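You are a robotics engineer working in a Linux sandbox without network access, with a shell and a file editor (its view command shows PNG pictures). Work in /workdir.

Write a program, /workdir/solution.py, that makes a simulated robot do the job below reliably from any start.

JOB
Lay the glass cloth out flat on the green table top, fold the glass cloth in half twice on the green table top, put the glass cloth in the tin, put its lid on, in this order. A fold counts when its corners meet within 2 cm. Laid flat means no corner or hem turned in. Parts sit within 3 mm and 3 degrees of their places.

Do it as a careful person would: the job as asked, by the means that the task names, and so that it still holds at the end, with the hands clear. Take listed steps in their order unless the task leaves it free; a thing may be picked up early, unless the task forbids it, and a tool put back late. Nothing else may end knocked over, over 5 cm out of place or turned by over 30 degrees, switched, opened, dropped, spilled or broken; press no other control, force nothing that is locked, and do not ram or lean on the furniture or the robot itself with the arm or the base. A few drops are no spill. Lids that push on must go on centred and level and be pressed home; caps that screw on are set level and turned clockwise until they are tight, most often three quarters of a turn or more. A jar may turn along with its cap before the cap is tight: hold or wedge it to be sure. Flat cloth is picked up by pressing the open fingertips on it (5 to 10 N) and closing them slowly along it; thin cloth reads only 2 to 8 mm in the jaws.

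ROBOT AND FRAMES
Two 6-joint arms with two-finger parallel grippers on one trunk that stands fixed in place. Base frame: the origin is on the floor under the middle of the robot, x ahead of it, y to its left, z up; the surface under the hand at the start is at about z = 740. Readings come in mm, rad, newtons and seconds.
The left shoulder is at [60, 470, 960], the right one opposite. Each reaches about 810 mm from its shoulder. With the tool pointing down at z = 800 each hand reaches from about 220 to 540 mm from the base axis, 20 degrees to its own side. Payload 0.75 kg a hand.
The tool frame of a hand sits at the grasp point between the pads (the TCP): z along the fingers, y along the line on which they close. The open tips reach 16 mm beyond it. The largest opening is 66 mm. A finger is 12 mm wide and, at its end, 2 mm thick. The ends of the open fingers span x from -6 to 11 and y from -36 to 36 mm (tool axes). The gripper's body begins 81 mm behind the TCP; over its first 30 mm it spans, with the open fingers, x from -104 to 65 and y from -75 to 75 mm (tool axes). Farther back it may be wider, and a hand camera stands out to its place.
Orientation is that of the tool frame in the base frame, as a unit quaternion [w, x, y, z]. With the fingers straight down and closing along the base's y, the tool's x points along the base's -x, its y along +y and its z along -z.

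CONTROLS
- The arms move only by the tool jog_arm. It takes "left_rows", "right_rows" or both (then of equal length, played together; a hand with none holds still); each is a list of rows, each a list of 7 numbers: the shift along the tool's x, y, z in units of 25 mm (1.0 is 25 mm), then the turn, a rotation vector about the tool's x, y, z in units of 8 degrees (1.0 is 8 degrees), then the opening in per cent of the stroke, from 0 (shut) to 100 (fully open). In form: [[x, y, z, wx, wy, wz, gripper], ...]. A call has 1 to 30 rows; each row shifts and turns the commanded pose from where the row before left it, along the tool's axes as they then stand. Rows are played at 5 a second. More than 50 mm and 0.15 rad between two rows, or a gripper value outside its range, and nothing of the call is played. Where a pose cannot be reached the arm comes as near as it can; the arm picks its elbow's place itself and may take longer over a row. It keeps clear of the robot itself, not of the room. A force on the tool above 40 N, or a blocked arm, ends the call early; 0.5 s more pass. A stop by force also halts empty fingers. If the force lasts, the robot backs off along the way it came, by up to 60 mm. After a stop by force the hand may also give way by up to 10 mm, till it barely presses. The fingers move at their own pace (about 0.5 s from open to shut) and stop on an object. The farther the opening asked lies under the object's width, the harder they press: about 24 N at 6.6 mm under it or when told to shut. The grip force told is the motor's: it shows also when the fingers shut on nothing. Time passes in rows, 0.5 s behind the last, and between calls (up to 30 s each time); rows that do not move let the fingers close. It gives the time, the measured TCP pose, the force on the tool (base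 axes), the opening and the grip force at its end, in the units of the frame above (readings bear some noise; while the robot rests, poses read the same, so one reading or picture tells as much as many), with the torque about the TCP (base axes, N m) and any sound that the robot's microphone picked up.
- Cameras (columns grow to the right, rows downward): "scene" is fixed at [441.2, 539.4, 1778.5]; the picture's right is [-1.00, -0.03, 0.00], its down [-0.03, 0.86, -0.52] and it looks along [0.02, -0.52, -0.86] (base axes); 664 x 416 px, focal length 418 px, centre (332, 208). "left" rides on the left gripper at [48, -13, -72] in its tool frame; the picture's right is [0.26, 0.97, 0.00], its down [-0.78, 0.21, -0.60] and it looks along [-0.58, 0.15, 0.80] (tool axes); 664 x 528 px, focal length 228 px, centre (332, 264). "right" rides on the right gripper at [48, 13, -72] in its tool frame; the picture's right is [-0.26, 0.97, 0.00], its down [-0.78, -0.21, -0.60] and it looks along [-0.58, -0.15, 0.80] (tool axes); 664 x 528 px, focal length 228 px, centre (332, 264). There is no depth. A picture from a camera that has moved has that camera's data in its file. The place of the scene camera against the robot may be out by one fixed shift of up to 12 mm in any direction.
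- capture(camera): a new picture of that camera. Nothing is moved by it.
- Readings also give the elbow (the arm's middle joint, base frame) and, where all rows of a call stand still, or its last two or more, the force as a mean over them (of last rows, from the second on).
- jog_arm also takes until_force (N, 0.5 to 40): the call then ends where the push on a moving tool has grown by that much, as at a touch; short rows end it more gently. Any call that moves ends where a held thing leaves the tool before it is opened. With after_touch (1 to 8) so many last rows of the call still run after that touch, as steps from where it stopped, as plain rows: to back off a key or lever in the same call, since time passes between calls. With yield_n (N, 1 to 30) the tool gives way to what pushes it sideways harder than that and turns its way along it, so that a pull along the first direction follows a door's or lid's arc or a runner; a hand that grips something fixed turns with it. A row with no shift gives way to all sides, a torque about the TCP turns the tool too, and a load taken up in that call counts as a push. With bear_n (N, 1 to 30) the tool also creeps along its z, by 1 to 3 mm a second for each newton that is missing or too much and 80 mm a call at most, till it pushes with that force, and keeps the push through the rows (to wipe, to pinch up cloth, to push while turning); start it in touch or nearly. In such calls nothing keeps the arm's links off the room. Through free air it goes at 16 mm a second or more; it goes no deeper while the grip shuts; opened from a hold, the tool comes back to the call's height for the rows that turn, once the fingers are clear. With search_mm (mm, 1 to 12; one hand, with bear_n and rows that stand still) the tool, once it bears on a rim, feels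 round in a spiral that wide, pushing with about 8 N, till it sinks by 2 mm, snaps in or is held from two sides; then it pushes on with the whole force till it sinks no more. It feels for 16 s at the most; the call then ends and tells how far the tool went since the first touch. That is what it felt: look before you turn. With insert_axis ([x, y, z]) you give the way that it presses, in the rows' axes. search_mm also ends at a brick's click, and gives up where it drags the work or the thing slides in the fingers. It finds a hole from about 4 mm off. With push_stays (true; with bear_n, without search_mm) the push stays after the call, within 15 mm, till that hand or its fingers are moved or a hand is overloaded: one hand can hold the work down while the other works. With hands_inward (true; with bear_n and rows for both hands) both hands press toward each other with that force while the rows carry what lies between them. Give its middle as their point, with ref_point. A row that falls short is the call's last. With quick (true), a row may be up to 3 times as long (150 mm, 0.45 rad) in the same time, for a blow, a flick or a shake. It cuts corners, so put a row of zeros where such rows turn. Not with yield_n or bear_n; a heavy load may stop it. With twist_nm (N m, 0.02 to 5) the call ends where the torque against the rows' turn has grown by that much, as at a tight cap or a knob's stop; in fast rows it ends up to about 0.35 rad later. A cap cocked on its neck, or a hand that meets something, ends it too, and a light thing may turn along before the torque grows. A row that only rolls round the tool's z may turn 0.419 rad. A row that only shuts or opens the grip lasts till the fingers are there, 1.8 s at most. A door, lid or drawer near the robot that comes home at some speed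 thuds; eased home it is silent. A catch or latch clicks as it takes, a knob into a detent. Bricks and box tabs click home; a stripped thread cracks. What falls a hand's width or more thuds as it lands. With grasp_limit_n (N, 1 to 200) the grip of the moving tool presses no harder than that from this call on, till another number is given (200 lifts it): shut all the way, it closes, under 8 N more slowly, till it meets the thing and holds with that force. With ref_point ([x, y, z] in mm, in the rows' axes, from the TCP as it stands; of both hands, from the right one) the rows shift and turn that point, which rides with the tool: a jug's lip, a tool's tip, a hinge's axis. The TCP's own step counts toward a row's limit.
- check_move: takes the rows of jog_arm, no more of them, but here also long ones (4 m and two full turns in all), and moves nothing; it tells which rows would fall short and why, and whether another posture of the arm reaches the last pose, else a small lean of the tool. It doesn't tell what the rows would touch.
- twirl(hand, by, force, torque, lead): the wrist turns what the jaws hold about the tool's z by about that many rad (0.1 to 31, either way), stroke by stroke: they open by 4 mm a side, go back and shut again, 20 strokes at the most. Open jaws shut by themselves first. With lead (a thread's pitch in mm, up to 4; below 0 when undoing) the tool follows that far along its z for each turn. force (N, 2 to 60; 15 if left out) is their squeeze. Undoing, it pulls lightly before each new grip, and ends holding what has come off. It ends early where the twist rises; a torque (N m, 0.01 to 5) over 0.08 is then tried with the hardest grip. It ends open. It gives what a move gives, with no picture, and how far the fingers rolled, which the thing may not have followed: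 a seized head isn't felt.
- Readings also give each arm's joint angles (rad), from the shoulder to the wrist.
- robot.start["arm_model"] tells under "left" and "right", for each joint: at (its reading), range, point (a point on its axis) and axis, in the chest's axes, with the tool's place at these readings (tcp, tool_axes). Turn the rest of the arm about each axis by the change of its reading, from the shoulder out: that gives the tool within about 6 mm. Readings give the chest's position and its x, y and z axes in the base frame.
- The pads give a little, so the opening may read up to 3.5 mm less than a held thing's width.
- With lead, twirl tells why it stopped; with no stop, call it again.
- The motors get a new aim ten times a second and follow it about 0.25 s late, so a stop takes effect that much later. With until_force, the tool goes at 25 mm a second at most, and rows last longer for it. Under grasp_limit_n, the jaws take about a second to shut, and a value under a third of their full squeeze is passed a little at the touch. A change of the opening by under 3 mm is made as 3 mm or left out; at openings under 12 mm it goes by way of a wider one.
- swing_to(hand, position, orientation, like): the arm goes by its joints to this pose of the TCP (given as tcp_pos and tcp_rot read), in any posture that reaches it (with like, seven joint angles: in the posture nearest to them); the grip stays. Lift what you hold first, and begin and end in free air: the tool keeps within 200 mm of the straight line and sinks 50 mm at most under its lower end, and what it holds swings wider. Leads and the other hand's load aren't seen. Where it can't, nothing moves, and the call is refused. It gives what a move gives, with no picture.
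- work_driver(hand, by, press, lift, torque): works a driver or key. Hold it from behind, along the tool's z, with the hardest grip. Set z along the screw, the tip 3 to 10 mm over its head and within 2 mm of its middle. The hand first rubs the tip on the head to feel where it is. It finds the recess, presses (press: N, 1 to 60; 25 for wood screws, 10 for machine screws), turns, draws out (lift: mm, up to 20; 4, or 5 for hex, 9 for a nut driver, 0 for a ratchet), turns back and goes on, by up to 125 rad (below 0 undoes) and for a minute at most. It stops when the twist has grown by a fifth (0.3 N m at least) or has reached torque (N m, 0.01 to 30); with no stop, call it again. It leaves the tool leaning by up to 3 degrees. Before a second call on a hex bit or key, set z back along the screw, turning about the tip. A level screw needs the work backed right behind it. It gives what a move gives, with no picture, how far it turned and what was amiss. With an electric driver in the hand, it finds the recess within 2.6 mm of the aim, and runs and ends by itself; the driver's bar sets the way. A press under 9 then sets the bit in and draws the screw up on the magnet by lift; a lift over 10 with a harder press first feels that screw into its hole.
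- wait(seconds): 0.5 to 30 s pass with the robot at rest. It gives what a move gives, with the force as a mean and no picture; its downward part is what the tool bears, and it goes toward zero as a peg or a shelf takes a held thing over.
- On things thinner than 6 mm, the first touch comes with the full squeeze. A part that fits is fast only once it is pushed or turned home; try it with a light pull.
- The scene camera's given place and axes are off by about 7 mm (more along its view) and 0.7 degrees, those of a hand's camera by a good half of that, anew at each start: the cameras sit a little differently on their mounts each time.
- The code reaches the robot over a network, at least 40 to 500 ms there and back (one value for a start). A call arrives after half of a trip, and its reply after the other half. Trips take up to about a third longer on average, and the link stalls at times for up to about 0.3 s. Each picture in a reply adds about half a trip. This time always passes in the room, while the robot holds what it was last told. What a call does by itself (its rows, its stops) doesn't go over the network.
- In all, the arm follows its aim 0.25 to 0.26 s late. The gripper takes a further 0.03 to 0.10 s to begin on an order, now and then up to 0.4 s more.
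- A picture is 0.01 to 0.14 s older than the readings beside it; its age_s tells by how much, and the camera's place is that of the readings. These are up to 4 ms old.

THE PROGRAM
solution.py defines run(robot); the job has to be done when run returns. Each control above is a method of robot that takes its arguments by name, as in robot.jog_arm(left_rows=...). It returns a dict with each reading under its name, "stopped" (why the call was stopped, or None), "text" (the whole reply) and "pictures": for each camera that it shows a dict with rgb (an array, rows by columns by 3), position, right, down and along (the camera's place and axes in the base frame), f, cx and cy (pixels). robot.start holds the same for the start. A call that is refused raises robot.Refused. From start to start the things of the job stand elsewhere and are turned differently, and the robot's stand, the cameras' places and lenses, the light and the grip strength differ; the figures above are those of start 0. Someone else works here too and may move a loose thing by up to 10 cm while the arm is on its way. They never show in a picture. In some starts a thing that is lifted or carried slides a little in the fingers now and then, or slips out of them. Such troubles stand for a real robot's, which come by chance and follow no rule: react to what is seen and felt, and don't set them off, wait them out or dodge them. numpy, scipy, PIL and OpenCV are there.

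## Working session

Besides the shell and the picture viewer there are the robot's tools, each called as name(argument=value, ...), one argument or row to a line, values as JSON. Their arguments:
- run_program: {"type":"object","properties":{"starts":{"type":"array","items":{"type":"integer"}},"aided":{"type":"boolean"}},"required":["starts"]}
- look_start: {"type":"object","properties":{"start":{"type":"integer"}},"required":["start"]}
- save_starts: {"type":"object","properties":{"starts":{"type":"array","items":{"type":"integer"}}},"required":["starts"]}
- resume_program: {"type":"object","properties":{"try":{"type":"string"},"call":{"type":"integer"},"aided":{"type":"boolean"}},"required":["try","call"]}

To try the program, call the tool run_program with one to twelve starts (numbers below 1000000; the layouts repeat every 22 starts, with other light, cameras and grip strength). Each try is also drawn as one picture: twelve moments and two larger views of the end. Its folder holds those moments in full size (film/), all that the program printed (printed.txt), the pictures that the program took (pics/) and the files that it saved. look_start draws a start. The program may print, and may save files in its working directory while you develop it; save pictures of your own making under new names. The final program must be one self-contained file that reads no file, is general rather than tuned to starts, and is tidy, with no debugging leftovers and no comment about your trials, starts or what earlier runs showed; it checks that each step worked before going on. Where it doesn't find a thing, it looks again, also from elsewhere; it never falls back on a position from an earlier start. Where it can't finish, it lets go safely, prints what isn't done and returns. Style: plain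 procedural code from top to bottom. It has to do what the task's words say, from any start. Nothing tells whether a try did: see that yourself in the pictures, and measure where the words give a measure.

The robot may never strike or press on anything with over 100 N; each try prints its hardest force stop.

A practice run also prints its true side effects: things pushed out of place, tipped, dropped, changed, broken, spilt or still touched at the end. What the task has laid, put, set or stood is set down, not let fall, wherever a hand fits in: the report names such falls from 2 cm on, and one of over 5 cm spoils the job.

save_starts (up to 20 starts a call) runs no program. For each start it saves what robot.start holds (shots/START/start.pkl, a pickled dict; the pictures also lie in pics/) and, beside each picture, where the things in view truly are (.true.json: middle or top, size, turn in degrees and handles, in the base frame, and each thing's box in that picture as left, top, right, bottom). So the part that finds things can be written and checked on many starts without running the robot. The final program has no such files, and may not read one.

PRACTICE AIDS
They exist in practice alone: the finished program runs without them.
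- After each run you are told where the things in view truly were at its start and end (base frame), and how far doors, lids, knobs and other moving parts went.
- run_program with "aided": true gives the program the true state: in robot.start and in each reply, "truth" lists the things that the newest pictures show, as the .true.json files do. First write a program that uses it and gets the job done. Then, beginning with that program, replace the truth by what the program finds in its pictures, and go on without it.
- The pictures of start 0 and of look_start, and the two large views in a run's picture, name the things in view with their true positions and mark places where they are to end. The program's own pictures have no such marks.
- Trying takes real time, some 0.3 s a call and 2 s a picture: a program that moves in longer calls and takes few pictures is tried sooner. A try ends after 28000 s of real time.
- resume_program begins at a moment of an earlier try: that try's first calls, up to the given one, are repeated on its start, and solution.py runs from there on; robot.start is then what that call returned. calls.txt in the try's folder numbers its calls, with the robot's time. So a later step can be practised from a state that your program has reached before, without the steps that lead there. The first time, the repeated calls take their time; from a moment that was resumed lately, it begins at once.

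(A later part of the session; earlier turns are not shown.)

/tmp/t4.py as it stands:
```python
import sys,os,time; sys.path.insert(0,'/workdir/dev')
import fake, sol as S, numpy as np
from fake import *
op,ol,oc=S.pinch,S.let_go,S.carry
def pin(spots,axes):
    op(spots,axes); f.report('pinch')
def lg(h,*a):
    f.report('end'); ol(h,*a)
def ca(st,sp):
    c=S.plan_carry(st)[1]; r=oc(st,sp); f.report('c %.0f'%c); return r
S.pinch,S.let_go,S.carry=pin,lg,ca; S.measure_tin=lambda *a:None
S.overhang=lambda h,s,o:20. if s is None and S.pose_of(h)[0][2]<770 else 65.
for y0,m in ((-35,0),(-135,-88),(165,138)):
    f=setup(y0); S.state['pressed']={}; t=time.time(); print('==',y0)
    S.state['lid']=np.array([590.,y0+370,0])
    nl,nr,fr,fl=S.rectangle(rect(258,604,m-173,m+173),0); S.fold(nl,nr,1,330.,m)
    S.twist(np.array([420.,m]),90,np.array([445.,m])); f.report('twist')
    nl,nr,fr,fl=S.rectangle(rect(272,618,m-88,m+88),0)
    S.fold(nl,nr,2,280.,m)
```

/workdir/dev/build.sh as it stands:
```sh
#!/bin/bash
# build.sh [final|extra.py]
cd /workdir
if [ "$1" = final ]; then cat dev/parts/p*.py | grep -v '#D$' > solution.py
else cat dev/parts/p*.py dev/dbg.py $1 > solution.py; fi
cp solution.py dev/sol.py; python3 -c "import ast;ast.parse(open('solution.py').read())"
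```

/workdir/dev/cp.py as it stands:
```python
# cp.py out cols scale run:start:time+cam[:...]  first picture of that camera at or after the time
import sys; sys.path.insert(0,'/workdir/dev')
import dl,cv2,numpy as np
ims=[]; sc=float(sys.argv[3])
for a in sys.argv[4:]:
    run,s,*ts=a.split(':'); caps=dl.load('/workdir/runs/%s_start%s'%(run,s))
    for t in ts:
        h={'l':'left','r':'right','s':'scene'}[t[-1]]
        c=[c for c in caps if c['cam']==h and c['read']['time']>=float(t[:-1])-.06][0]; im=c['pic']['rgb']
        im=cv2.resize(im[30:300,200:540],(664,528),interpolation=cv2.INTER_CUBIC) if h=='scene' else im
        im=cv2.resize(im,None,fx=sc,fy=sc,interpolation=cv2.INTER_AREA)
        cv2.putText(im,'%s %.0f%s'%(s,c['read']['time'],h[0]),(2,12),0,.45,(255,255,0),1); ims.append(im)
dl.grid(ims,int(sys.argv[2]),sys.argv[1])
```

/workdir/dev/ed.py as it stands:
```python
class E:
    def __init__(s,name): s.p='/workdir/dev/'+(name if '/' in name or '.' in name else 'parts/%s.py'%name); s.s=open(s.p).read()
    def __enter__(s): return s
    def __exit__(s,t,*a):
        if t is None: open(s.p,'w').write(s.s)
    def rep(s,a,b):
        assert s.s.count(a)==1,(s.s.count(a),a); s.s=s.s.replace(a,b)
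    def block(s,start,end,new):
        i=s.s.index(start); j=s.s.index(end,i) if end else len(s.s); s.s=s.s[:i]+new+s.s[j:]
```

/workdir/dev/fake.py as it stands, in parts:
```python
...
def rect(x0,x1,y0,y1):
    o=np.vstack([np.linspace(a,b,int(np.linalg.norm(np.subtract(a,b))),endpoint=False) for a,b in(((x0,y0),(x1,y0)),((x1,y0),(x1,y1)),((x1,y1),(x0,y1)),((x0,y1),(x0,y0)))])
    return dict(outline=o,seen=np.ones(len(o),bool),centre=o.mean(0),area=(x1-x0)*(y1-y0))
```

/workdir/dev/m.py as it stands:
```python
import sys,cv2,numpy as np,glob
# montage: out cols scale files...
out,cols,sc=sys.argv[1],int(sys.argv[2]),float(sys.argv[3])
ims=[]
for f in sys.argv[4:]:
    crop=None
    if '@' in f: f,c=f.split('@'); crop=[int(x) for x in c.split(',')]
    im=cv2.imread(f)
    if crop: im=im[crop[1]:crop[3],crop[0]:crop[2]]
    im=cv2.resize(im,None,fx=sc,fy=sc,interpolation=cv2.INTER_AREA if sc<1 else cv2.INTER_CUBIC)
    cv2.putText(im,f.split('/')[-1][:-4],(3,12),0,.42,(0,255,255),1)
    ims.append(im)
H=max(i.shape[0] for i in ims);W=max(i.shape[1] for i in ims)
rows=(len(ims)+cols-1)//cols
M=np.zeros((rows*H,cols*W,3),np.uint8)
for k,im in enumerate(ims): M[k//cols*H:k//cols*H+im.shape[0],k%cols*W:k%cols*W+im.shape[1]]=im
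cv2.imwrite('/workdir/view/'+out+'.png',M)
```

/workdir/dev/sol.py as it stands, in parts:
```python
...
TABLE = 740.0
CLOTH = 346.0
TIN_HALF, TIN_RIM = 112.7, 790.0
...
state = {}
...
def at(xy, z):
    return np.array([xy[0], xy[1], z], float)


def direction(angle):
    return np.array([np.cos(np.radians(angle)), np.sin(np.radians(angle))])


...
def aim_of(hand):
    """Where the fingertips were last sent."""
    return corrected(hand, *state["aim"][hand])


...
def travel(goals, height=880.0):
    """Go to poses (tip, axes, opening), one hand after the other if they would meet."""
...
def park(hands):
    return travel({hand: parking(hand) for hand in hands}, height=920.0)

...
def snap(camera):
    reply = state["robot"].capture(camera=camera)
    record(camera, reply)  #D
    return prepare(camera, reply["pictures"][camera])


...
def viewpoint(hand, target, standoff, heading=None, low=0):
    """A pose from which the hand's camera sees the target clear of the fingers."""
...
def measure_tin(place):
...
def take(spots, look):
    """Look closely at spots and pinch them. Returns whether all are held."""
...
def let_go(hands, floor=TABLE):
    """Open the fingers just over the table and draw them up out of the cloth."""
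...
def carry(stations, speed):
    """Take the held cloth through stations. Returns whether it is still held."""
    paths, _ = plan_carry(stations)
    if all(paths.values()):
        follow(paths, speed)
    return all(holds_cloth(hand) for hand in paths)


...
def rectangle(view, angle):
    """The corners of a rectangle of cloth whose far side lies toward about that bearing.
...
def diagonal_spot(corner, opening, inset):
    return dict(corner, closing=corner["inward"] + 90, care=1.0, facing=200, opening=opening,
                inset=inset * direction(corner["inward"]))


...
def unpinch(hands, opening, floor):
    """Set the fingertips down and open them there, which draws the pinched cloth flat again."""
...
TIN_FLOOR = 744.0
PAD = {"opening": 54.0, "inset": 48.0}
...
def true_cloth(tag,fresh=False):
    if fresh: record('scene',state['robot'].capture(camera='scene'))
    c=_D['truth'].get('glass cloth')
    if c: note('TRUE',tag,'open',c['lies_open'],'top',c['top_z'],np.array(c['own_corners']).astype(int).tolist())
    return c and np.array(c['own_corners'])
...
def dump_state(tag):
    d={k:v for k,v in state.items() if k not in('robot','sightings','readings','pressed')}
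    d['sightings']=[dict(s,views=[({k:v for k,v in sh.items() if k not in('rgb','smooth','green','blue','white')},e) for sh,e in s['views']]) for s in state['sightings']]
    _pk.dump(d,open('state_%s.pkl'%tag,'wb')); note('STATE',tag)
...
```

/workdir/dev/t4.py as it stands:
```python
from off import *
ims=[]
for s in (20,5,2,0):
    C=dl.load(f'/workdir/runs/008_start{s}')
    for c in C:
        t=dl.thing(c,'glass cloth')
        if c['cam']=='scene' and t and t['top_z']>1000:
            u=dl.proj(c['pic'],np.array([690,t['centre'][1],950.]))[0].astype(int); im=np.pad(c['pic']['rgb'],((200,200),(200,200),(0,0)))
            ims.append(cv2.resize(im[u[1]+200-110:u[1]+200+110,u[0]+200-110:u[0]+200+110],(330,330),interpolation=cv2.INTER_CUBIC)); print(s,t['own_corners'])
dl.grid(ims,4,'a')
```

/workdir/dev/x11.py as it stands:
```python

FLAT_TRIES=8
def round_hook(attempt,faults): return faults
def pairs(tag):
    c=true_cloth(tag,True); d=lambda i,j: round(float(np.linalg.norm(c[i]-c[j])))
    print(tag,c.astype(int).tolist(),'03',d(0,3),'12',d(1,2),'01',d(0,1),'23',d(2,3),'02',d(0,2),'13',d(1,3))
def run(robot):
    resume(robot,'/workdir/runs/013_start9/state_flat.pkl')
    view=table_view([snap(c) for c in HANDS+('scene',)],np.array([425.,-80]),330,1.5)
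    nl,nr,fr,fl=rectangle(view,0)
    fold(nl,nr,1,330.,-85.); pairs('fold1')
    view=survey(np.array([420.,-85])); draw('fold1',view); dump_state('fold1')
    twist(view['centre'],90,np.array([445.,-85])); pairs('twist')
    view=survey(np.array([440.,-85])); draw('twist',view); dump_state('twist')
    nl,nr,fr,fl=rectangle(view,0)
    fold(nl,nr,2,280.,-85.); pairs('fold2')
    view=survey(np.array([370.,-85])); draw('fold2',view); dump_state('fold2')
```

```bash
cd /workdir; cat > /tmp/e.py <<'EOF'
from ed import E
with E('p7') as e:
    e.block('PAD = {','    ways = state["tin"]','''PAD = {"opening": 58.0, "inset": 38.0}


def put_in_tin(view):
    """Pinch all layers where the corners meet and drag the folded cloth out along the tin's diagonal."""
    corner = rectangle(view, 0)[1]
    inward = corner["inward"]
    park(["left"])
    measure_tin(state["tin"])
    if not take({"right": diagonal_spot(corner, PAD["opening"], PAD["inset"])}, corner_below):
        return False
    tip, axes = aim_of("right")
    drop = CLOTH / np.sqrt(2) - PAD["inset"]
    high = TIN_RIM + drop + 45
    carry([{"right": at(tip[:2] + 5 * direction(inward), TABLE + 50)}], 110)
    true_cloth("pad lifted", True); snap("right")  #D
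    carry([{"right": at(tip[:2] + shift * direction(inward), z)} for shift, z in ((40, TABLE + 150), (50, high))], 110)
    true_cloth("pad hang", True); snap("right")  #D
''')
    e.rep('''    let_go(["right"], TIN_FLOOR + 4)
''','''    unpinch(["right"], PAD["opening"], TIN_FLOOR + 6)
''')
EOF
PYTHONPATH=dev python3 /tmp/e.py
cat >> dev/x11.py <<'EOF'
    put_in_tin(view); pairs('tin'); snap('right')
    travel({"right": viewpoint("right", at(state['tin'], TIN_RIM), 380)}); snap('right'); dump_state('tin')
EOF
dev/build.sh dev/x11.py
sed -i 's/^S.overhang=.*/S.overhang=lambda h,s,o:np.array([20.,20]) if s is None and S.pose_of(h)[0][2]<770 else np.array([65.,20])/' /tmp/t4.py
cat >> /tmp/t4.py <<'EOF'
    S.put_in_tin(rect(310,485,m-88,m+88))
EOF
cat dev/fake.py; python3 /tmp/t4.py 2>&1 | cut -c1-170 | head -40
```

```text
import sys; sys.path.insert(0,'/workdir/dev')
from off import *
from scipy.spatial.transform import Rotation as Rot
class Fake:
    Refused=RuntimeError
    def __init__(s,verbose=True):
        s.pose={h:(P.parking(h)[0]-P.parking(h)[1]@P.TIP,P.parking(h)[1]) for h in P.HANDS}; s.g={h:66. for h in P.HANDS}; s.t=0; s.mingap=999; s.bad=0; s.held=2.5
    def read(s):
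        r={'time':s.t,'stopped':None,'text':''}
        for h,(p,R) in s.pose.items():
            x,y,z,w=Rot.from_matrix(R).as_quat(); tip=p+R@P.TIP
            r.update({h+'_tcp_pos':list(p),h+'_tcp_rot':[w,x,y,z],h+'_grip_width':s.g[h],h+'_force':[0,0,max(0,742-tip[2])*1.5]})
        return r
    def jog_arm(s,**k):
        n=max(len(v) for a,v in k.items() if a.endswith('_rows')); assert n<=30
        for i in range(n):
            for h in P.HANDS:
                if h+'_rows' in k:
                    r=np.array(k[h+'_rows'][i]); p,R=s.pose[h]
                    assert np.linalg.norm(r[:3])<=2 and np.linalg.norm(r[3:6])*8<=8.59
                    s.pose[h]=(p+R@r[:3]*25,R@Rot.from_rotvec(np.radians(r[3:6]*8)).as_matrix()); s.g[h]=max(s.held,r[6]*.66)
                    p,R=s.pose[h]
                    if not P.within_reach(h,p+R@P.TIP,R,-8) or not P.clear_of_things(p+R@P.TIP+[3,0,8],R): s.bad+=1; s.where=(h,p+R@P.TIP,P.within_reach(h,p+R@P.TIP,R,-8))
            s.mingap=min(s.mingap,P.gap_between(*[P.arm_balls(h,p+R@P.TIP,R) for h,(p,R) in s.pose.items()]))
        s.t+=n*.2+.7
        return s.read()
    def report(s,tag):
        print('%-8s t %.0f gap %.0f bad %d'%(tag,s.t,s.mingap,s.bad),s.where if s.bad else '',' | '.join(show(*P.aim_of(h)) for h in P.HANDS)); s.mingap=999; s.bad=0
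def show(p,R): return '(%.0f %.0f %.0f) '%tuple(p)+P.posture(R)
CONF={-35:0,65:33,-135:-88,-85:-42,165:138}
def setup(y0):
    reset(); f=Fake(); S=P.state
    S.update(robot=f,readings=f.read(),tin=np.array([410.,y0-345,0]),middle=CONF[y0],lid=np.array([450,min(y0+378,CONF[y0]+377),0.]),top=np.array([[220.,y0-490],[920,y0+490]]))
    S['aim']={h:P.read_pose(h) for h in P.HANDS}; S['opening']={h:100. for h in P.HANDS}
    P.PRESS_PICS=False; P.held_closeups=lambda *a:None; P.snap=lambda *a:None; P.edge_below=lambda h,c:c; P.true_cloth=lambda *a:None; P.corner_below=lambda h,c:c
    return f
def corner(x,y,inw,i=0): return dict(place=np.array([x,y],float),inward=inw,angles=np.array([95,92,90.]),index=i)
def rect(x0,x1,y0,y1):
    o=np.vstack([np.linspace(a,b,int(np.linalg.norm(np.subtract(a,b))),endpoint=False) for a,b in(((x0,y0),(x1,y0)),((x1,y0),(x1,y1)),((x1,y1),(x0,y1)),((x0,y1),(x0,y0)))])
    return dict(outline=o,seen=np.ones(len(o),bool),centre=o.mean(0),area=(x1-x0)*(y1-y0))
== -35
pinch    t 12 gap 93 bad 0  (276 155 752) hd -45 tl -0 ro 0 | (276 -155 752) hd 45 tl -0 ro 0
c 9      t 16 gap 87 bad 0  (360 155 1130) hd -45 tl -0 ro 0 | (360 -155 1130) hd 45 tl -0 ro 0
c 0      t 16 gap 97 bad 0  (330 157 1125) hd -45 tl -0 ro 0 | (330 -157 1125) hd 45 tl -0 ro 0
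c 6      t 19 gap 97 bad 0  (540 157 915) hd -45 tl 5 ro 0 | (540 -157 915) hd 45 tl 5 ro 0
c 2      t 21 gap 97 bad 0  (425 157 812) hd -45 tl -0 ro 0 | (425 -157 812) hd 45 tl -0 ro 0
c 0      t 23 gap 97 bad 0  (380 157 756) hd -45 tl -0 ro 0 | (380 -157 756) hd 45 tl -0 ro 0
twist    t 41 gap 97 bad 0  (150 200 930) hd -70 tl -0 ro 0 | (445 0 820) hd 98 tl 15 ro 0
pinch    t 54 gap 27 bad 0  (295 65 752) hd -40 tl 28 ro 0 | (295 -65 752) hd 25 tl -0 ro 0
c 96     t 57 gap 38 bad 0  (310 65 1130) hd -40 tl 25 ro 0 | (310 -65 1130) hd 25 tl 10 ro 10
c 18     t 58 gap 47 bad 0  (280 67 1125) hd -40 tl 25 ro 0 | (280 -67 1125) hd 25 tl 10 ro 10
c 54     t 60 gap 47 bad 0  (490 67 915) hd -40 tl 25 ro 0 | (490 -67 915) hd 25 tl 10 ro 10
c 54     t 63 gap 47 bad 0  (375 67 812) hd -40 tl 25 ro 0 | (375 -67 812) hd 25 tl 10 ro 10
c 36     t 64 gap 47 bad 0  (330 67 756) hd -40 tl 25 ro 0 | (330 -67 756) hd 25 tl 10 ro 10
pinch    t 84 gap 47 bad 0  (150 200 930) hd -70 tl -0 ro 0 | (337 -61 752) hd 45 tl -0 ro 0
c 0      t 85 gap 150 bad 0  (150 200 930) hd -70 tl -0 ro 0 | (340 -58 790) hd 45 tl -0 ro 0
c 10     t 88 gap 108 bad 0  (150 200 930) hd -70 tl -0 ro 0 | (372 -26 1042) hd 45 tl 15 ro 0
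c 0      t 97 gap 149 bad 0  (150 200 930) hd -70 tl -0 ro 0 | (346 -444 754) hd 45 tl -0 ro 0
== -135
pinch    t 12 gap 92 bad 0  (276 67 752) hd -45 tl -0 ro 0 | (276 -243 752) hd 45 tl -0 ro 0
c 25     t 16 gap 87 bad 0  (360 67 1130) hd -45 tl 20 ro 0 | (360 -243 1130) hd 45 tl -0 ro 0
c 7      t 17 gap 127 bad 0  (330 69 1125) hd -45 tl 15 ro 0 | (330 -245 1125) hd 45 tl -0 ro 0
c 20     t 19 gap 116 bad 0  (540 69 915) hd -45 tl 20 ro 0 | (540 -245 915) hd 45 tl -0 ro 0
c 13     t 21 gap 97 bad 0  (425 69 812) hd -45 tl -0 ro 0 | (425 -245 812) hd 45 tl -0 ro 0
c 0      t 23 gap 97 bad 0  (380 69 756) hd -45 tl -0 ro 0 | (380 -245 756) hd 45 tl -0 ro 0
twist    t 41 gap 97 bad 0  (150 200 930) hd -70 tl -0 ro 0 | (445 -88 820) hd 92 tl -0 ro 0
pinch    t 54 gap 29 bad 0  (295 -23 752) hd -45 tl 32 ro 0 | (295 -153 752) hd 30 tl -0 ro 0
c 75     t 58 gap 40 bad 0  (310 -23 1130) hd -45 tl 35 ro 0 | (310 -153 1130) hd 30 tl -0 ro 0
c 14     t 59 gap 44 bad 0  (280 -21 1125) hd -45 tl 35 ro 0 | (280 -155 1125) hd 30 tl -0 ro 0
c 42     t 61 gap 44 bad 0  (490 -21 915) hd -45 tl 35 ro 0 | (490 -155 915) hd 30 tl -0 ro 0
c 42     t 63 gap 44 bad 0  (375 -21 812) hd -45 tl 35 ro 0 | (375 -155 812) hd 30 tl -0 ro 0
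c 28     t 65 gap 44 bad 0  (330 -21 756) hd -45 tl 35 ro 0 | (330 -155 756) hd 30 tl -0 ro 0
pinch    t 85 gap 44 bad 0  (150 200 930) hd -70 tl -0 ro 0 | (337 -149 752) hd 45 tl -0 ro 0
c 0      t 86 gap 217 bad 0  (150 200 930) hd -70 tl -0 ro 0 | (340 -146 790) hd 45 tl -0 ro 0
c 0      t 89 gap 169 bad 0  (150 200 930) hd -70 tl -0 ro 0 | (372 -114 1042) hd 45 tl -0 ro 0
c 0      t 97 gap 209 bad 0  (150 200 930) hd -70 tl -0 ro 0 | (346 -544 754) hd 45 tl -0 ro 0
== 165
pinch    t 12 gap 77 bad 0  (276 293 752) hd -45 tl -0 ro 0 | (276 -17 752) hd 45 tl -8 ro 0
c 41     t 16 gap 84 bad 0  (360 293 1130) hd -45 tl -0 ro 0 | (360 -17 1130) hd 45 tl 30 ro 0
c 11     t 17 gap 151 bad 0  (330 295 1125) hd -45 tl -0 ro 0 | (330 -19 1125) hd 45 tl 25 ro 0
```

resume_program(
  try="013_start9",
  call=150,
  aided=true,
)

```text
start 9: the program ran to its end; ended at 426 s after 139 calls; force stops 0; side effects: none; picture: runs/027_start9/film.png
truly, at the start (base frame, mm): glass cloth middle [476.0, -150.0, 759.0], its own corners [[386.0, -132.0, 741.0], [399.0, -252.0, 741.0], [546.0, -132.0, 741.0], [444.0, -41.0, 741.0]], 24% lying open; green table top top [570.0, -135.0, 740.0], turned 90.0 degrees; tin top [410.0, -480.0, 744.0], turned -90.0 degrees; tin lid middle [408.0, 161.0, 757.0], turned -57.0 degrees; tin middle [410.0, -480.0, 765.0], turned -90.0 degrees
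truly, at the end (base frame, mm): glass cloth middle [423.0, -479.0, 758.0], its own corners [[342.0, -579.0, 760.0], [467.0, -460.0, 745.0], [327.0, -574.0, 752.0], [344.0, -574.0, 759.0]], 26% lying open; green table top top [570.0, -135.0, 740.0], turned 90.0 degrees; tin top [410.0, -480.0, 744.0], turned -90.0 degrees; tin lid middle [445.0, 239.0, 757.0], turned -80.0 degrees; tin middle [410.0, -480.0, 765.0], turned -90.0 degrees; tube sleeve middle [363.0, 429.0, 775.0], turned -90.0 degrees; tube sleeve middle [411.0, 429.0, 775.0], turned -90.0 degrees; tube sleeve middle [363.0, 475.0, 775.0], turned -90.0 degrees; tube sleeve middle [411.0, 475.0, 775.0], turned -90.0 degrees; blue sample tube middle [459.0, 429.0, 785.0], turned -90.0 degrees; tube sleeve middle [363.0, 521.0, 775.0], turned -90.0 degrees; centrifuge tube rack middle [435.0, 475.0, 755.0], turned -90.0 degrees; red sample tube middle [459.0, 475.0, 785.0], turned -90.0 degrees; tube sleeve middle [411.0, 521.0, 775.0], turned -90.0 degrees
fold1 [[376, 88, 742], [374, -248, 753], [378, -258, 741], [383, 97, 741]] 03 11 12 16 01 336 23 355 02 346 13 345
twist [[252, -102, 743], [558, -231, 753], [572, -233, 742], [249, -92, 741]] 03 11 12 18 01 332 23 352 02 346 13 339
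fold2 [[364, -201, 754], [361, -200, 741], [344, -194, 744], [353, -190, 745]] 03 18 12 18 01 13 23 10 02 23 13 13
tin [[342, -579, 760], [467, -460, 745], [327, -574, 752], [344, -574, 759]] 03 5 12 181 01 173 23 18 02 18 13 168
```

```bash
cd /workdir; R=runs/027_start9; cat $R/printed.txt | cut -c1-200; grep -v '  \. ' $R/log.txt | cut -c1-200; ls $R/d0* | xargs -n1 basename | tr '\n' ' '
```

```text
fold1 [[376, 88, 742], [374, -248, 753], [378, -258, 741], [383, 97, 741]] 03 11 12 16 01 336 23 355 02 346 13 345
twist [[252, -102, 743], [558, -231, 753], [572, -233, 742], [249, -92, 741]] 03 11 12 18 01 332 23 352 02 346 13 339
fold2 [[364, -201, 754], [361, -200, 741], [344, -194, 744], [353, -190, 745]] 03 18 12 18 01 13 23 10 02 23 13 13
tin [[342, -579, 760], [467, -460, 745], [327, -574, 752], [344, -574, 759]] 03 5 12 181 01 173 23 18 02 18 13 168
228.4 corner left [242.4 86.5] place=[247.4 91.5] inward=-43.1 index=296 angles=[97.5 93.6 93.3]
228.4 corner right [246.9 -255.5] place=[251.2 -256.8] inward=46.0 index=397 angles=[113.2 103.4 95.4]
233.5 landing left=[-0.32 3.3 3.6] right=[-3.2 -1.56 5.3]
235.4 pressed left=([2.68 0.34 3.2] 16.4) right=([-2.96 -0.39 2.50] 20.6)
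239.6 LOST stopped in row 8 (right hand): the held thing left the tool; the commanded pose is now the measured one ((left [270.8 68.4 757.5] [269.3 72.7 748.4]) (right [274.4 -229.4 759.1] [274.9 -232
247.1 TRUE taken open 0.89 top 771.0 ((245 85 747) (261 -238 771) (592 -259 746) (581 96 750))
252.5 TRUE hang open 0.10 top 1147.0 ((344 81 1113) (343 -239 1147) (361 -258 814) (385 86 822))
256.7 TRUE out open 0.52 top 927.0 ((512 83 899) (519 -238 927) (376 -257 744) (382 94 743))
259.8 TRUE mid open 0.48 top 824.0 ((403 82 814) (409 -240 821) (377 -257 744) (383 94 743))
259.8 free left=[43.9 31.4] right=[50.3 27.4] held left=[19.8 18.8] right=[19.6 19.0] ends left=[400.4 75.6] right=[394.2 -243.2]
264.3 TRUE end open 0.48 top 772.0 ((381 84 761) (378 -238 772) (377 -257 744) (383 94 743))
264.3 short left=[-0.10 11.9] right=[-42.4 -33.0]
267.6 TRUE down open 0.48 top 760.0 ((381 84 743) (379 -237 760) (380 -256 741) (383 95 741))
270.6 TRUE opened open 0.48 top 758.0 ((380 84 743) (380 -244 752) (380 -256 741) (384 95 741))
273.9 TRUE free open 0.48 top 760.0 ((376 88 742) (374 -248 753) (378 -258 741) (383 97 741))
273.9 TRUE fold1 open 0.48 top 760.0 ((376 88 742) (374 -248 753) (378 -258 741) (383 97 741))
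280.6 TRUE survey open 0.48 top 760.0 ((376 88 742) (374 -248 753) (378 -258 741) (383 97 741))
280.6 STATE fold1
292.6 pressed right=([2.17 1.37 3.2] 17.3)
298.6 TRUE twist open 0.48 top 759.0 ((252 -102 743) (558 -231 753) (572 -233 742) (249 -92 741))
301.9 TRUE survey open 0.48 top 759.0 ((252 -102 743) (558 -231 753) (572 -233 742) (249 -92 741))
301.9 STATE twist
307.6 corner left [312.8 50.2] place=[317.1 54.1] inward=-71.1 index=341 angles=[94.5 90.1 90.0]
307.6 corner right [248.4 -103.4] place=[251.1 -107.5] inward=36.7 index=387 angles=[126.6 112.7 100.0]
312.7 landing left=[3.7 -3.2 6.2] right=[-0.52 -1.88 5.4]
314.6 pressed left=([6.3 -3.3 6.1] 11.3) right=([0.74 4.3 3.5] 16.9)
327.4 TRUE taken open 0.45 top 768.0 ((256 -92 754) (555 -225 752) (568 -226 743) (252 -95 745))
333.0 TRUE hang open 0.08 top 1139.0 ((289 -146 1129) (306 -217 843) (284 -219 841) (286 -148 1118))
337.1 TRUE out open 0.25 top 929.0 ((461 -151 919) (378 -219 741) (360 -214 746) (458 -152 908))
340.1 TRUE mid open 0.24 top 822.0 ((350 -155 811) (378 -219 741) (361 -215 746) (346 -157 800))
340.1 free left=[27.2 -15.4] right=[16.7 75.0] held left=[31.1 19.9] right=[33.0 26.2] ends left=[374.6 -61.9] right=[387.4 -194.0]
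343.9 TRUE end open 0.23 top 777.0 ((367 -199 767) (378 -219 741) (361 -215 747) (364 -200 754))
343.9 short left=[2.22 7.6] right=[-0.17 9.0]
347.2 TRUE down open 0.23 top 771.0 ((367 -198 756) (379 -219 741) (361 -215 743) (364 -201 744))
355.8 TRUE opened open 0.23 top 773.0 ((366 -195 759) (370 -204 741) (352 -199 746) (356 -185 746))
359.1 TRUE free open 0.23 top 775.0 ((364 -201 754) (361 -200 741) (344 -194 744) (353 -190 745))
359.1 TRUE fold2 open 0.23 top 775.0 ((364 -201 754) (361 -200 741) (344 -194 744) (353 -190 745))
364.0 TRUE survey open 0.23 top 775.0 ((364 -201 754) (361 -200 741) (344 -194 744) (353 -190 745))
364.0 STATE fold2
371.7 find right tin (0.25 [405.5 -482.9 0.43]) 121
371.7 TRUE tin (410.0 -480.0 765.0) -90.0 tilt 0
375.5 corner right [342.4 -193.4] place=[341.9 -195.8] inward=36.5 index=439 angles=[95.3 110.8 96.6]
380.0 landing right=[-2.88 -1.71 5.3]
381.9 pressed right=([-0.91 0.77 3.8] 17.4)
387.3 LOST stopped in row 10 (right hand): the held thing left the tool; the commanded pose is now the measured one ((right [373.5 -154.4 760.8] [373.7 -161.9 750.4])) (right joints allow a turn about
396.6 TRUE pad lifted open 0.22 top 812.0 ((352 -189 795) (357 -205 741) (339 -176 783) (352 -183 789))
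401.0 TRUE pad hang open 0.10 top 1073.0 ((389 -154 1056) (386 -204 779) (374 -140 1045) (388 -148 1050))
405.6 TRUE over tin open 0.10 top 1068.0 ((482 -410 1051) (444 -367 791) (467 -396 1040) (481 -404 1045))
411.9 TRUE in tin held open 0.25 top 806.0 ((333 -564 771) (468 -459 745) (320 -561 754) (331 -557 764))
413.8 TRUE down open 0.25 top 806.0 ((332 -564 764) (467 -460 745) (317 -556 751) (331 -558 758))
417.8 TRUE opened open 0.26 top 806.0 ((343 -579 759) (467 -460 745) (328 -575 750) (345 -575 758))
420.6 TRUE tin open 0.26 top 806.0 ((342 -579 760) (467 -460 745) (327 -574 752) (344 -574 759))
425.1 STATE tin
d001_hoverl.png d002_hoverr.png d003_overl.png d004_overr.png d005_overl.png d006_overr.png d007_overl.png d008_overr.png d009_fold1.png d010_twist.png d011_hoverl.png d012_hoverr.png d013_overl.png d014_overr.png d015_overl.png d016_overr.png d017_overl.png d018_overr.png d019_fold2.png d020_hoverr.png 
```

```bash
cd /workdir; R=runs/027_start9; python3 dev/m.py a 5 0.8 $R/d00[3-9]*.png $R/d01*.png $R/d020*; python3 dev/cp.py b 4 0.48 027:9:270l:270r:273l:273r:291r:296r:327l:327r:343l:343r:355l:355r
```

```text
(no output)
```

View /workdir/view/a.png

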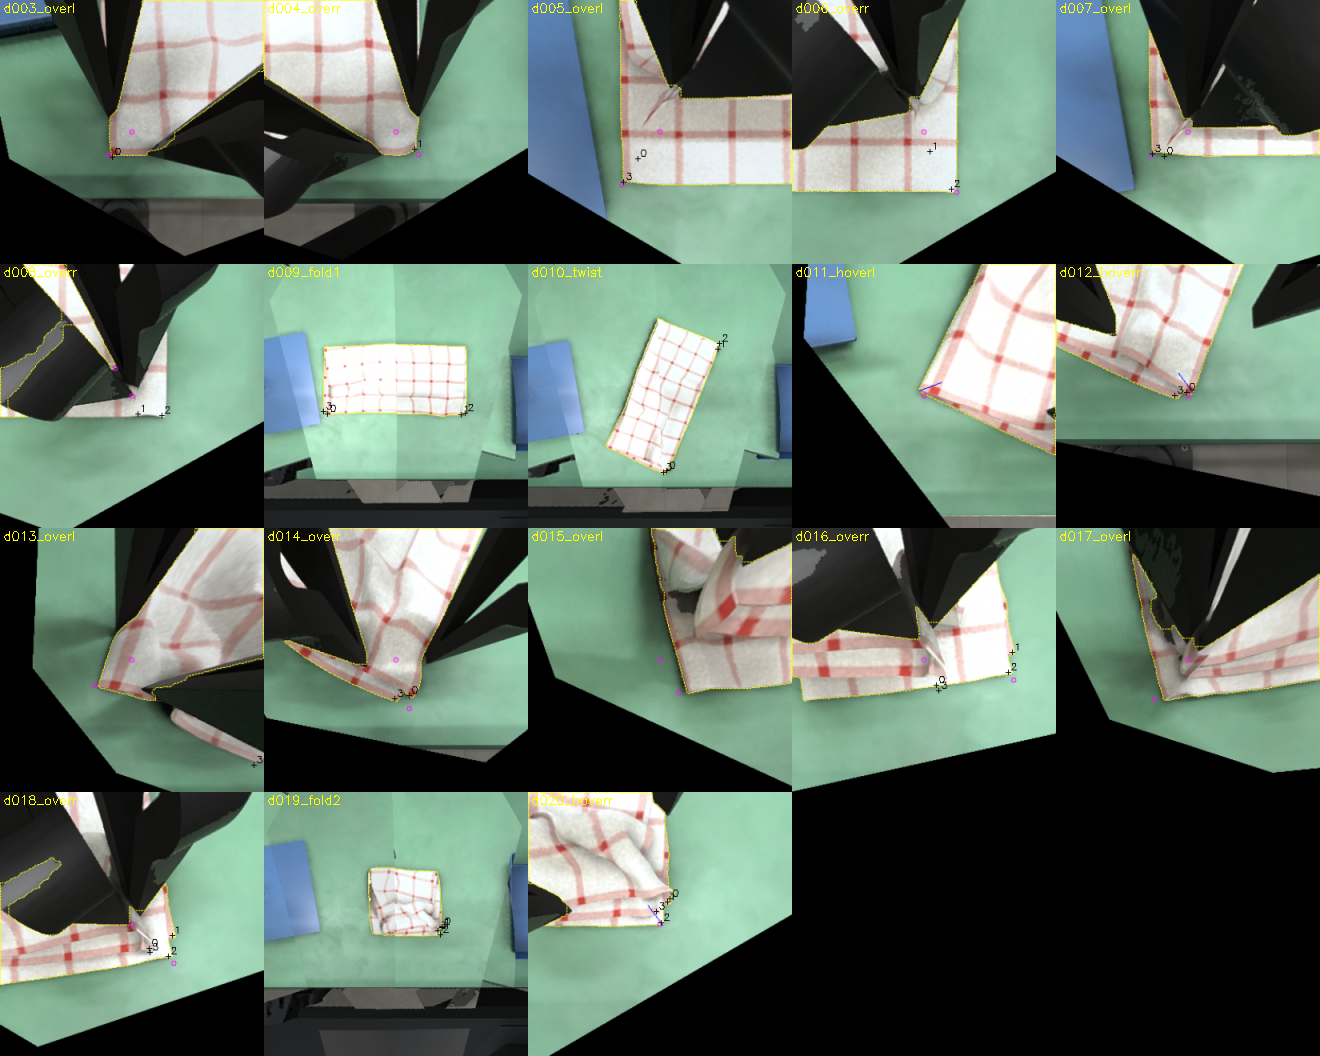

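View /workdir/view/b.png

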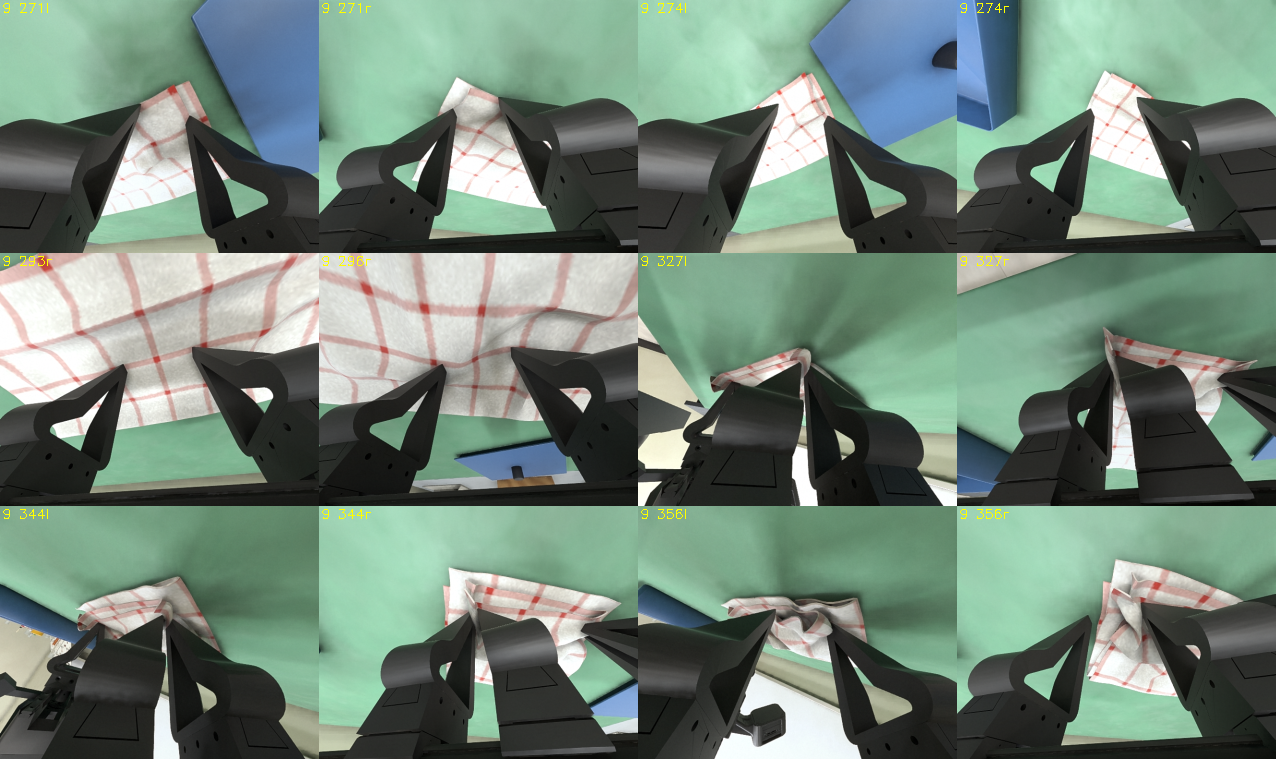

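```bash
cd /workdir; R=runs/027_start9; awk '$1>305 && $1<360' $R/log.txt | grep '  \. ' | cut -c1-110; python3 dev/cp.py b 4 0.48 027:9:332s:336s:339s:343s:363r:396r:400s:400r:405s:411s:417r:424r
```

```text
307.6   . l [314.5 49.3 812.7] lag [0.20 2.63 -2.33] hd -67 tl 27 ro 0 F [0.10 -1.00 1.40] g 66.0 w296
307.6   . r [276.9 -90.8 813.2] lag [-0.97 0.08 -1.84] hd 3 tl -1 ro -0 F [0.80 1.10 0.90] g 65.5 w296
310.4   . l [326.4 34.0 744.1] lag [-3.0 9.4 -4.9] hd -67 tl 27 ro -0 F [-4.2 7.0 9.6] g 49.9 w303
310.4   . r [278.7 -94.3 744.8] lag [-1.96 0.73 -4.2] hd 3 tl -1 ro -0 F [0.40 -0.50 2.60] g 49.4 w303
312.7   . l [333.1 21.3 746.2] lag [0.72 6.3 -2.76] hd -67 tl 27 ro -0 F [-2.90 3.6 7.9] g 49.9 w312
312.7   . r [280.1 -96.9 745.4] lag [-2.47 -1.15 -3.6] hd 3 tl -1 ro -1 F [-0.10 -0.60 2.40] g 49.7 w312
314.6   . l [338.7 11.8 746.1] lag [6.3 -3.3 13.0] hd -66 tl 29 ro -0 F [-2.10 5.2 19.1] g 49.9 w321
314.6   . r [283.3 -91.5 743.5] lag [0.74 4.3 7.9] hd 3 tl 0 ro 1 F [-1.60 -3.2 17.7] g 49.0 w321
319.9   . l [332.5 3.9 746.2] lag [0.13 -11.2 14.4] hd -68 tl 30 ro 0 F [-3.5 2.10 16.9] g 12.5 w349
319.9   . r [284.1 -86.6 743.7] lag [1.49 9.2 9.5] hd 3 tl 1 ro 2 F [-1.40 1.50 13.8] g 11.5 w349
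326.1   . l [332.4 3.6 746.2] lag [0.01 -11.5 14.4] hd -68 tl 30 ro 0 F [-3.6 1.30 15.9] g 5.3 w376
326.1   . r [284.2 -86.8 743.7] lag [1.67 8.9 9.5] hd 3 tl 1 ro 1 F [-0.40 1.10 13.1] g 3.8 w376
327.4   . l [327.7 9.5 746.6] lag [-4.7 -5.6 -5.4] hd -68 tl 28 ro -0 F [2.00 -7.2 2.10] g 4.6 w381
327.4   . r [280.5 -94.3 744.6] lag [-2.03 1.44 -7.4] hd 3 tl -0 ro -0 F [3.2 8.9 -1.00] g 3.6 w381
333.0   . l [312.3 -32.0 1110.2] lag [2.33 -4.1 -19.8] hd -43 tl 33 ro -9 F [4.3 -7.4 4.1] g 4.3 w416
333.0   . r [312.3 -138.5 1118.5] lag [2.35 3.6 -11.5] hd 26 tl -1 ro -1 F [5.0 6.3 4.3] g 3.6 w416
334.6   . l [283.6 -29.2 1107.8] lag [3.6 -3.3 -17.2] hd -43 tl 33 ro -9 F [2.50 -7.5 4.9] g 4.3 w427
334.6   . r [282.5 -139.6 1115.4] lag [2.52 4.4 -9.6] hd 27 tl -1 ro -1 F [3.9 5.2 3.1] g 3.6 w427
337.1   . l [478.6 -25.8 901.9] lag [-11.4 0.11 -13.1] hd -43 tl 33 ro -10 F [-5.8 4.0 -0.60] g 4.3 w446
337.1   . r [481.8 -141.8 907.8] lag [-8.2 2.29 -7.2] hd 28 tl -2 ro -0 F [-6.7 -2.70 -1.80] g 3.6 w446
340.1   . l [370.7 -26.5 809.0] lag [-4.3 -0.55 -3.0] hd -43 tl 34 ro -10 F [2.00 -3.5 0.70] g 4.6 w468
340.1   . r [371.1 -145.2 800.1] lag [-3.9 -1.14 -11.9] hd 27 tl -2 ro -0 F [4.6 6.1 -2.50] g 3.6 w468
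343.9   . l [374.7 -68.4 753.8] lag [0.12 0.44 -2.24] hd -37 tl 35 ro -10 F [1.20 -3.2 2.50] g 4.6 w494
343.9   . r [387.5 -185.0 756.3] lag [0.16 1.94 0.29] hd 33 tl -0 ro 0 F [0.80 0.80 2.10] g 3.6 w494
347.2   . l [375.9 -71.1 748.3] lag [1.25 -2.19 7.3] hd -37 tl 36 ro -10 F [-2.90 5.2 13.3] g 4.8 w513
347.2   . r [387.4 -184.8 744.9] lag [0.01 2.14 3.9] hd 33 tl 0 ro 0 F [-1.10 -0.30 9.3] g 3.6 w513
355.8   . l [371.6 -78.2 752.0] lag [-3.0 -9.3 11.0] hd -38 tl 37 ro -11 F [-1.30 -0.50 11.3] g 49.2 w556
355.8   . r [391.2 -189.4 744.8] lag [3.8 -2.44 3.8] hd 33 tl 0 ro -0 F [-1.30 -1.30 14.0] g 49.2 w556
359.1   . l [366.8 -60.2 805.9] lag [-7.8 8.7 -28.1] hd -36 tl 32 ro -9 F [-0.10 -1.90 -3.0] g 49.9 w577
359.1   . r [381.5 -195.1 817.7] lag [-5.9 -8.1 -16.3] hd 33 tl -3 ro -0 F [-0.30 0.00 -2.50] g 49.9 w577
```

View /workdir/view/b.png

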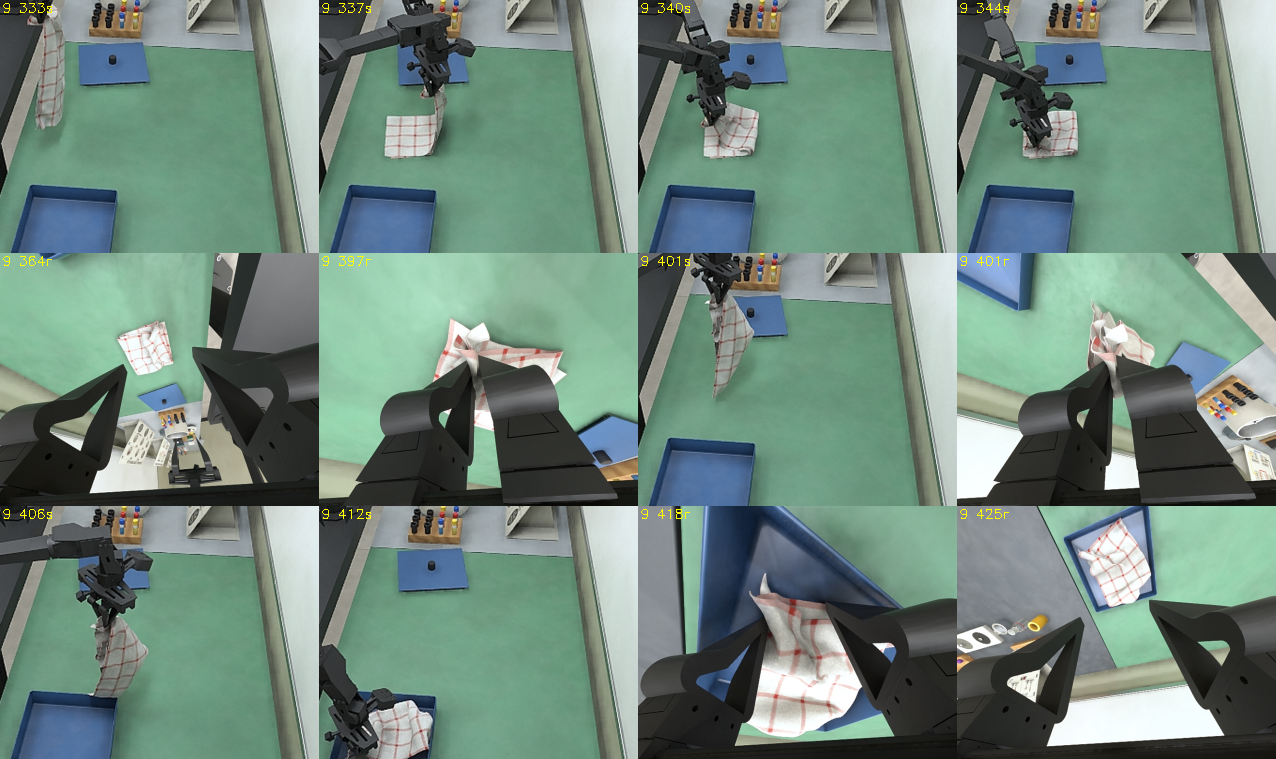

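```bash
cd /workdir; R=runs/022_start9; grep -n "find\|TRUE tin\| lid " $R/log.txt | tail -32 | cut -c1-150; tail -14 $R/log.txt | grep '  \. ' | cut -c1-120
```

```text
78:324.5 find right tin (0.23 [405.5 -483.1 0.45]) 121
80:324.5 TRUE tin (410.0 -480.0 765.0) -90.0 tilt 0
100:364.4 TRUE tin open 0.27 top 797.0 ((318 -407 745) (346 -432 745) (423 -396 745) (327 -381 750))
105:373.6 find left lid (1.11 [443.8 243.6 7.9]) 147
106:373.6 TRUE tin lid (445.0 239.0 757.0) -80.0 tilt 0
114:386.1 find left lid (1.59 [350.5 8.7 88.2]) 148
115:386.1 TRUE tin lid (348.0 3.0 757.0) -89.0 tilt 0
118:392.5 find right tin (0.30 [409.1 -482.1 84.2]) 128
119:392.5 TRUE tin (410.0 -480.0 765.0) -90.0 tilt 0
121:396.7 find right lid (0.61 [344.9 3.6 85.2]) 128
122:396.7 TRUE tin lid (348.0 3.0 757.0) -89.0 tilt 0
126:401.7 find right lid (0.72 [344.2 3.3 85.5]) 129
127:401.7 TRUE tin lid (347.0 3.0 757.0) -89.0 tilt 0
128:401.7 lid [344.9 3.6 85.2] [344.2 3.3 85.5] tin [409.1 -482.1 84.2] tip [407.6 -481.1 755.2]
134:411.9 TRUE tin lid (410.0 -481.0 807.0) -174.0 tilt 0
135:411.9 TRUE tin (410.0 -480.0 765.0) -90.0 tilt 0
137:414.8 TRUE tin lid (414.0 -479.0 807.0) -174.0 tilt 0
138:414.8 TRUE tin (410.0 -480.0 765.0) -90.0 tilt 0
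141:416.8 TRUE tin lid (414.0 -479.0 807.0) -174.0 tilt 0
142:416.8 TRUE tin (410.0 -480.0 765.0) -90.0 tilt 0
146:421.7 TRUE tin lid (408.0 -479.0 807.0) -174.0 tilt 0
147:421.7 TRUE tin (410.0 -480.0 765.0) -90.0 tilt 0
414.8   . r [414.6 -481.8 800.2] lag [1.46 -4.3 10.8] hd -33 tl 1 ro 0 F [-10.7 -2.90 34.1] g 25.2 w670
416.8   . r [415.1 -481.6 800.8] lag [0.00 0.00 0.00] hd -33 tl 1 ro 0 F [-1.30 -0.20 2.50] g 25.2 w675
418.7   . r [409.3 -481.1 811.8] lag [-5.8 0.48 -9.1] hd -33 tl -1 ro -1 F [0.40 0.00 -4.7] g 25.2 w680
420.4   . r [410.7 -481.5 814.9] lag [-4.4 0.14 -5.9] hd -32 tl -0 ro -0 F [0.30 -0.70 -2.60] g 65.5 w682
421.7   . r [405.4 -481.8 878.9] lag [-2.18 -0.61 -7.3] hd -33 tl -0 ro -1 F [-0.50 0.10 -2.20] g 65.5 w683
424.6   . r [418.4 -481.1 1078.6] lag [-2.47 1.39 -2.02] hd -3 tl -0 ro 0 F [-4.9 -1.10 -2.70] g 65.5 w687
```

```bash
cd /workdir; python3 dev/cp.py b 3 0.62 022:9:392r:396r:401r:411r:421r:424r; awk '$1>386 && $1<413' runs/022_start9/log.txt | grep '  \. r' | cut -c1-110; cat dev/off.py
```

```text
392.5   . r [402.3 -479.1 882.6] lag [-6.8 1.74 -7.4] hd 45 tl -1 ro 1 F [-3.6 -0.30 0.20] g 66.0 w627
396.7   . r [347.1 6.1 841.0] lag [-3.4 -2.60 -8.0] hd 59 tl -2 ro -0 F [-3.3 -4.6 0.10] g 66.0 w632
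398.7   . r [344.2 2.41 758.6] lag [-0.69 -1.14 -6.4] hd 59 tl -1 ro -0 F [0.90 1.30 0.90] g 66.0 w635
399.8   . r [344.3 2.74 755.9] lag [-1.37 -1.95 -7.6] hd 59 tl -1 ro -0 F [1.50 -0.10 1.80] g 66.0 w636
401.7   . r [344.0 2.06 755.2] lag [-1.59 -2.63 -8.3] hd 59 tl -1 ro -0 F [-3.8 -6.1 2.40] g 25.2 w638
407.7   . r [403.3 -481.9 812.4] lag [-4.3 -0.78 -1.76] hd -32 tl -0 ro -0 F [-0.10 0.20 0.40] g 25.2 w648
408.8   . r [404.4 -482.4 811.4] lag [-7.6 -2.04 -0.49] hd -33 tl -1 ro -1 F [-8.9 -1.00 13.0] g 25.2 w651
409.8   . r [408.5 -482.0 809.9] lag [-6.7 -2.87 -0.73] hd -33 tl -0 ro -1 F [-8.9 -1.50 14.2] g 25.2 w654
410.8   . r [408.7 -482.0 809.6] lag [-5.6 -3.7 -1.27] hd -33 tl -0 ro -1 F [-6.5 -2.70 11.6] g 25.2 w656
411.9   . r [408.8 -481.9 809.6] lag [-4.4 -4.4 -1.80] hd -33 tl -0 ro -1 F [-4.9 -2.20 9.7] g 25.2 w658
# offline helpers
import os,sys,glob,pickle
os.environ['DLOG']='/tmp/dlog.txt'; os.environ['DPRE']='/tmp/dd/d'
os.system('rm -rf /tmp/dd /tmp/dlog.txt; mkdir -p /tmp/dd')
sys.path.insert(0,'/workdir/dev')
import numpy as np, cv2, dl
import sol as P
np.set_printoptions(suppress=True,linewidth=200,precision=1)
def reset():
    P.state.clear()
    P.state.update({'shoulder':{'left':np.array([60.,470,960]),'right':np.array([60.,-470,960])},'offsets':{c:np.zeros(6) for c in('scene','left','right')},'mount':{h:np.zeros(3) for h in P.HANDS},'mounts seen':{h:[] for h in P.HANDS},'table colour':{},'sightings':[],'adrift':set()})
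def shot(c,cal=False):
    P.state['readings']=c['read']
    s=P.prepare(c['cam'],c['pic'])
    if cal:
        P.state['offsets']=c['cal']['offsets']; P.state['mount']=dict(c['cal']['mount'])
        for k in('tin','top'):
            if c['cal'].get(k) is not None: P.state[k]=c['cal'][k]
    for t in c['truth'] or []:
        if 'centre' in t: P._D['truth'][t['name']]=t
    return s
def sheet(out,cols=6,sc=1.,pat='/tmp/dd/d*.png'):
    ims=[cv2.imread(f) for f in sorted(glob.glob(pat))]
    dl.grid([cv2.resize(i,None,fx=sc,fy=sc,interpolation=cv2.INTER_AREA)[...,::-1] for i in ims],cols,out)
```

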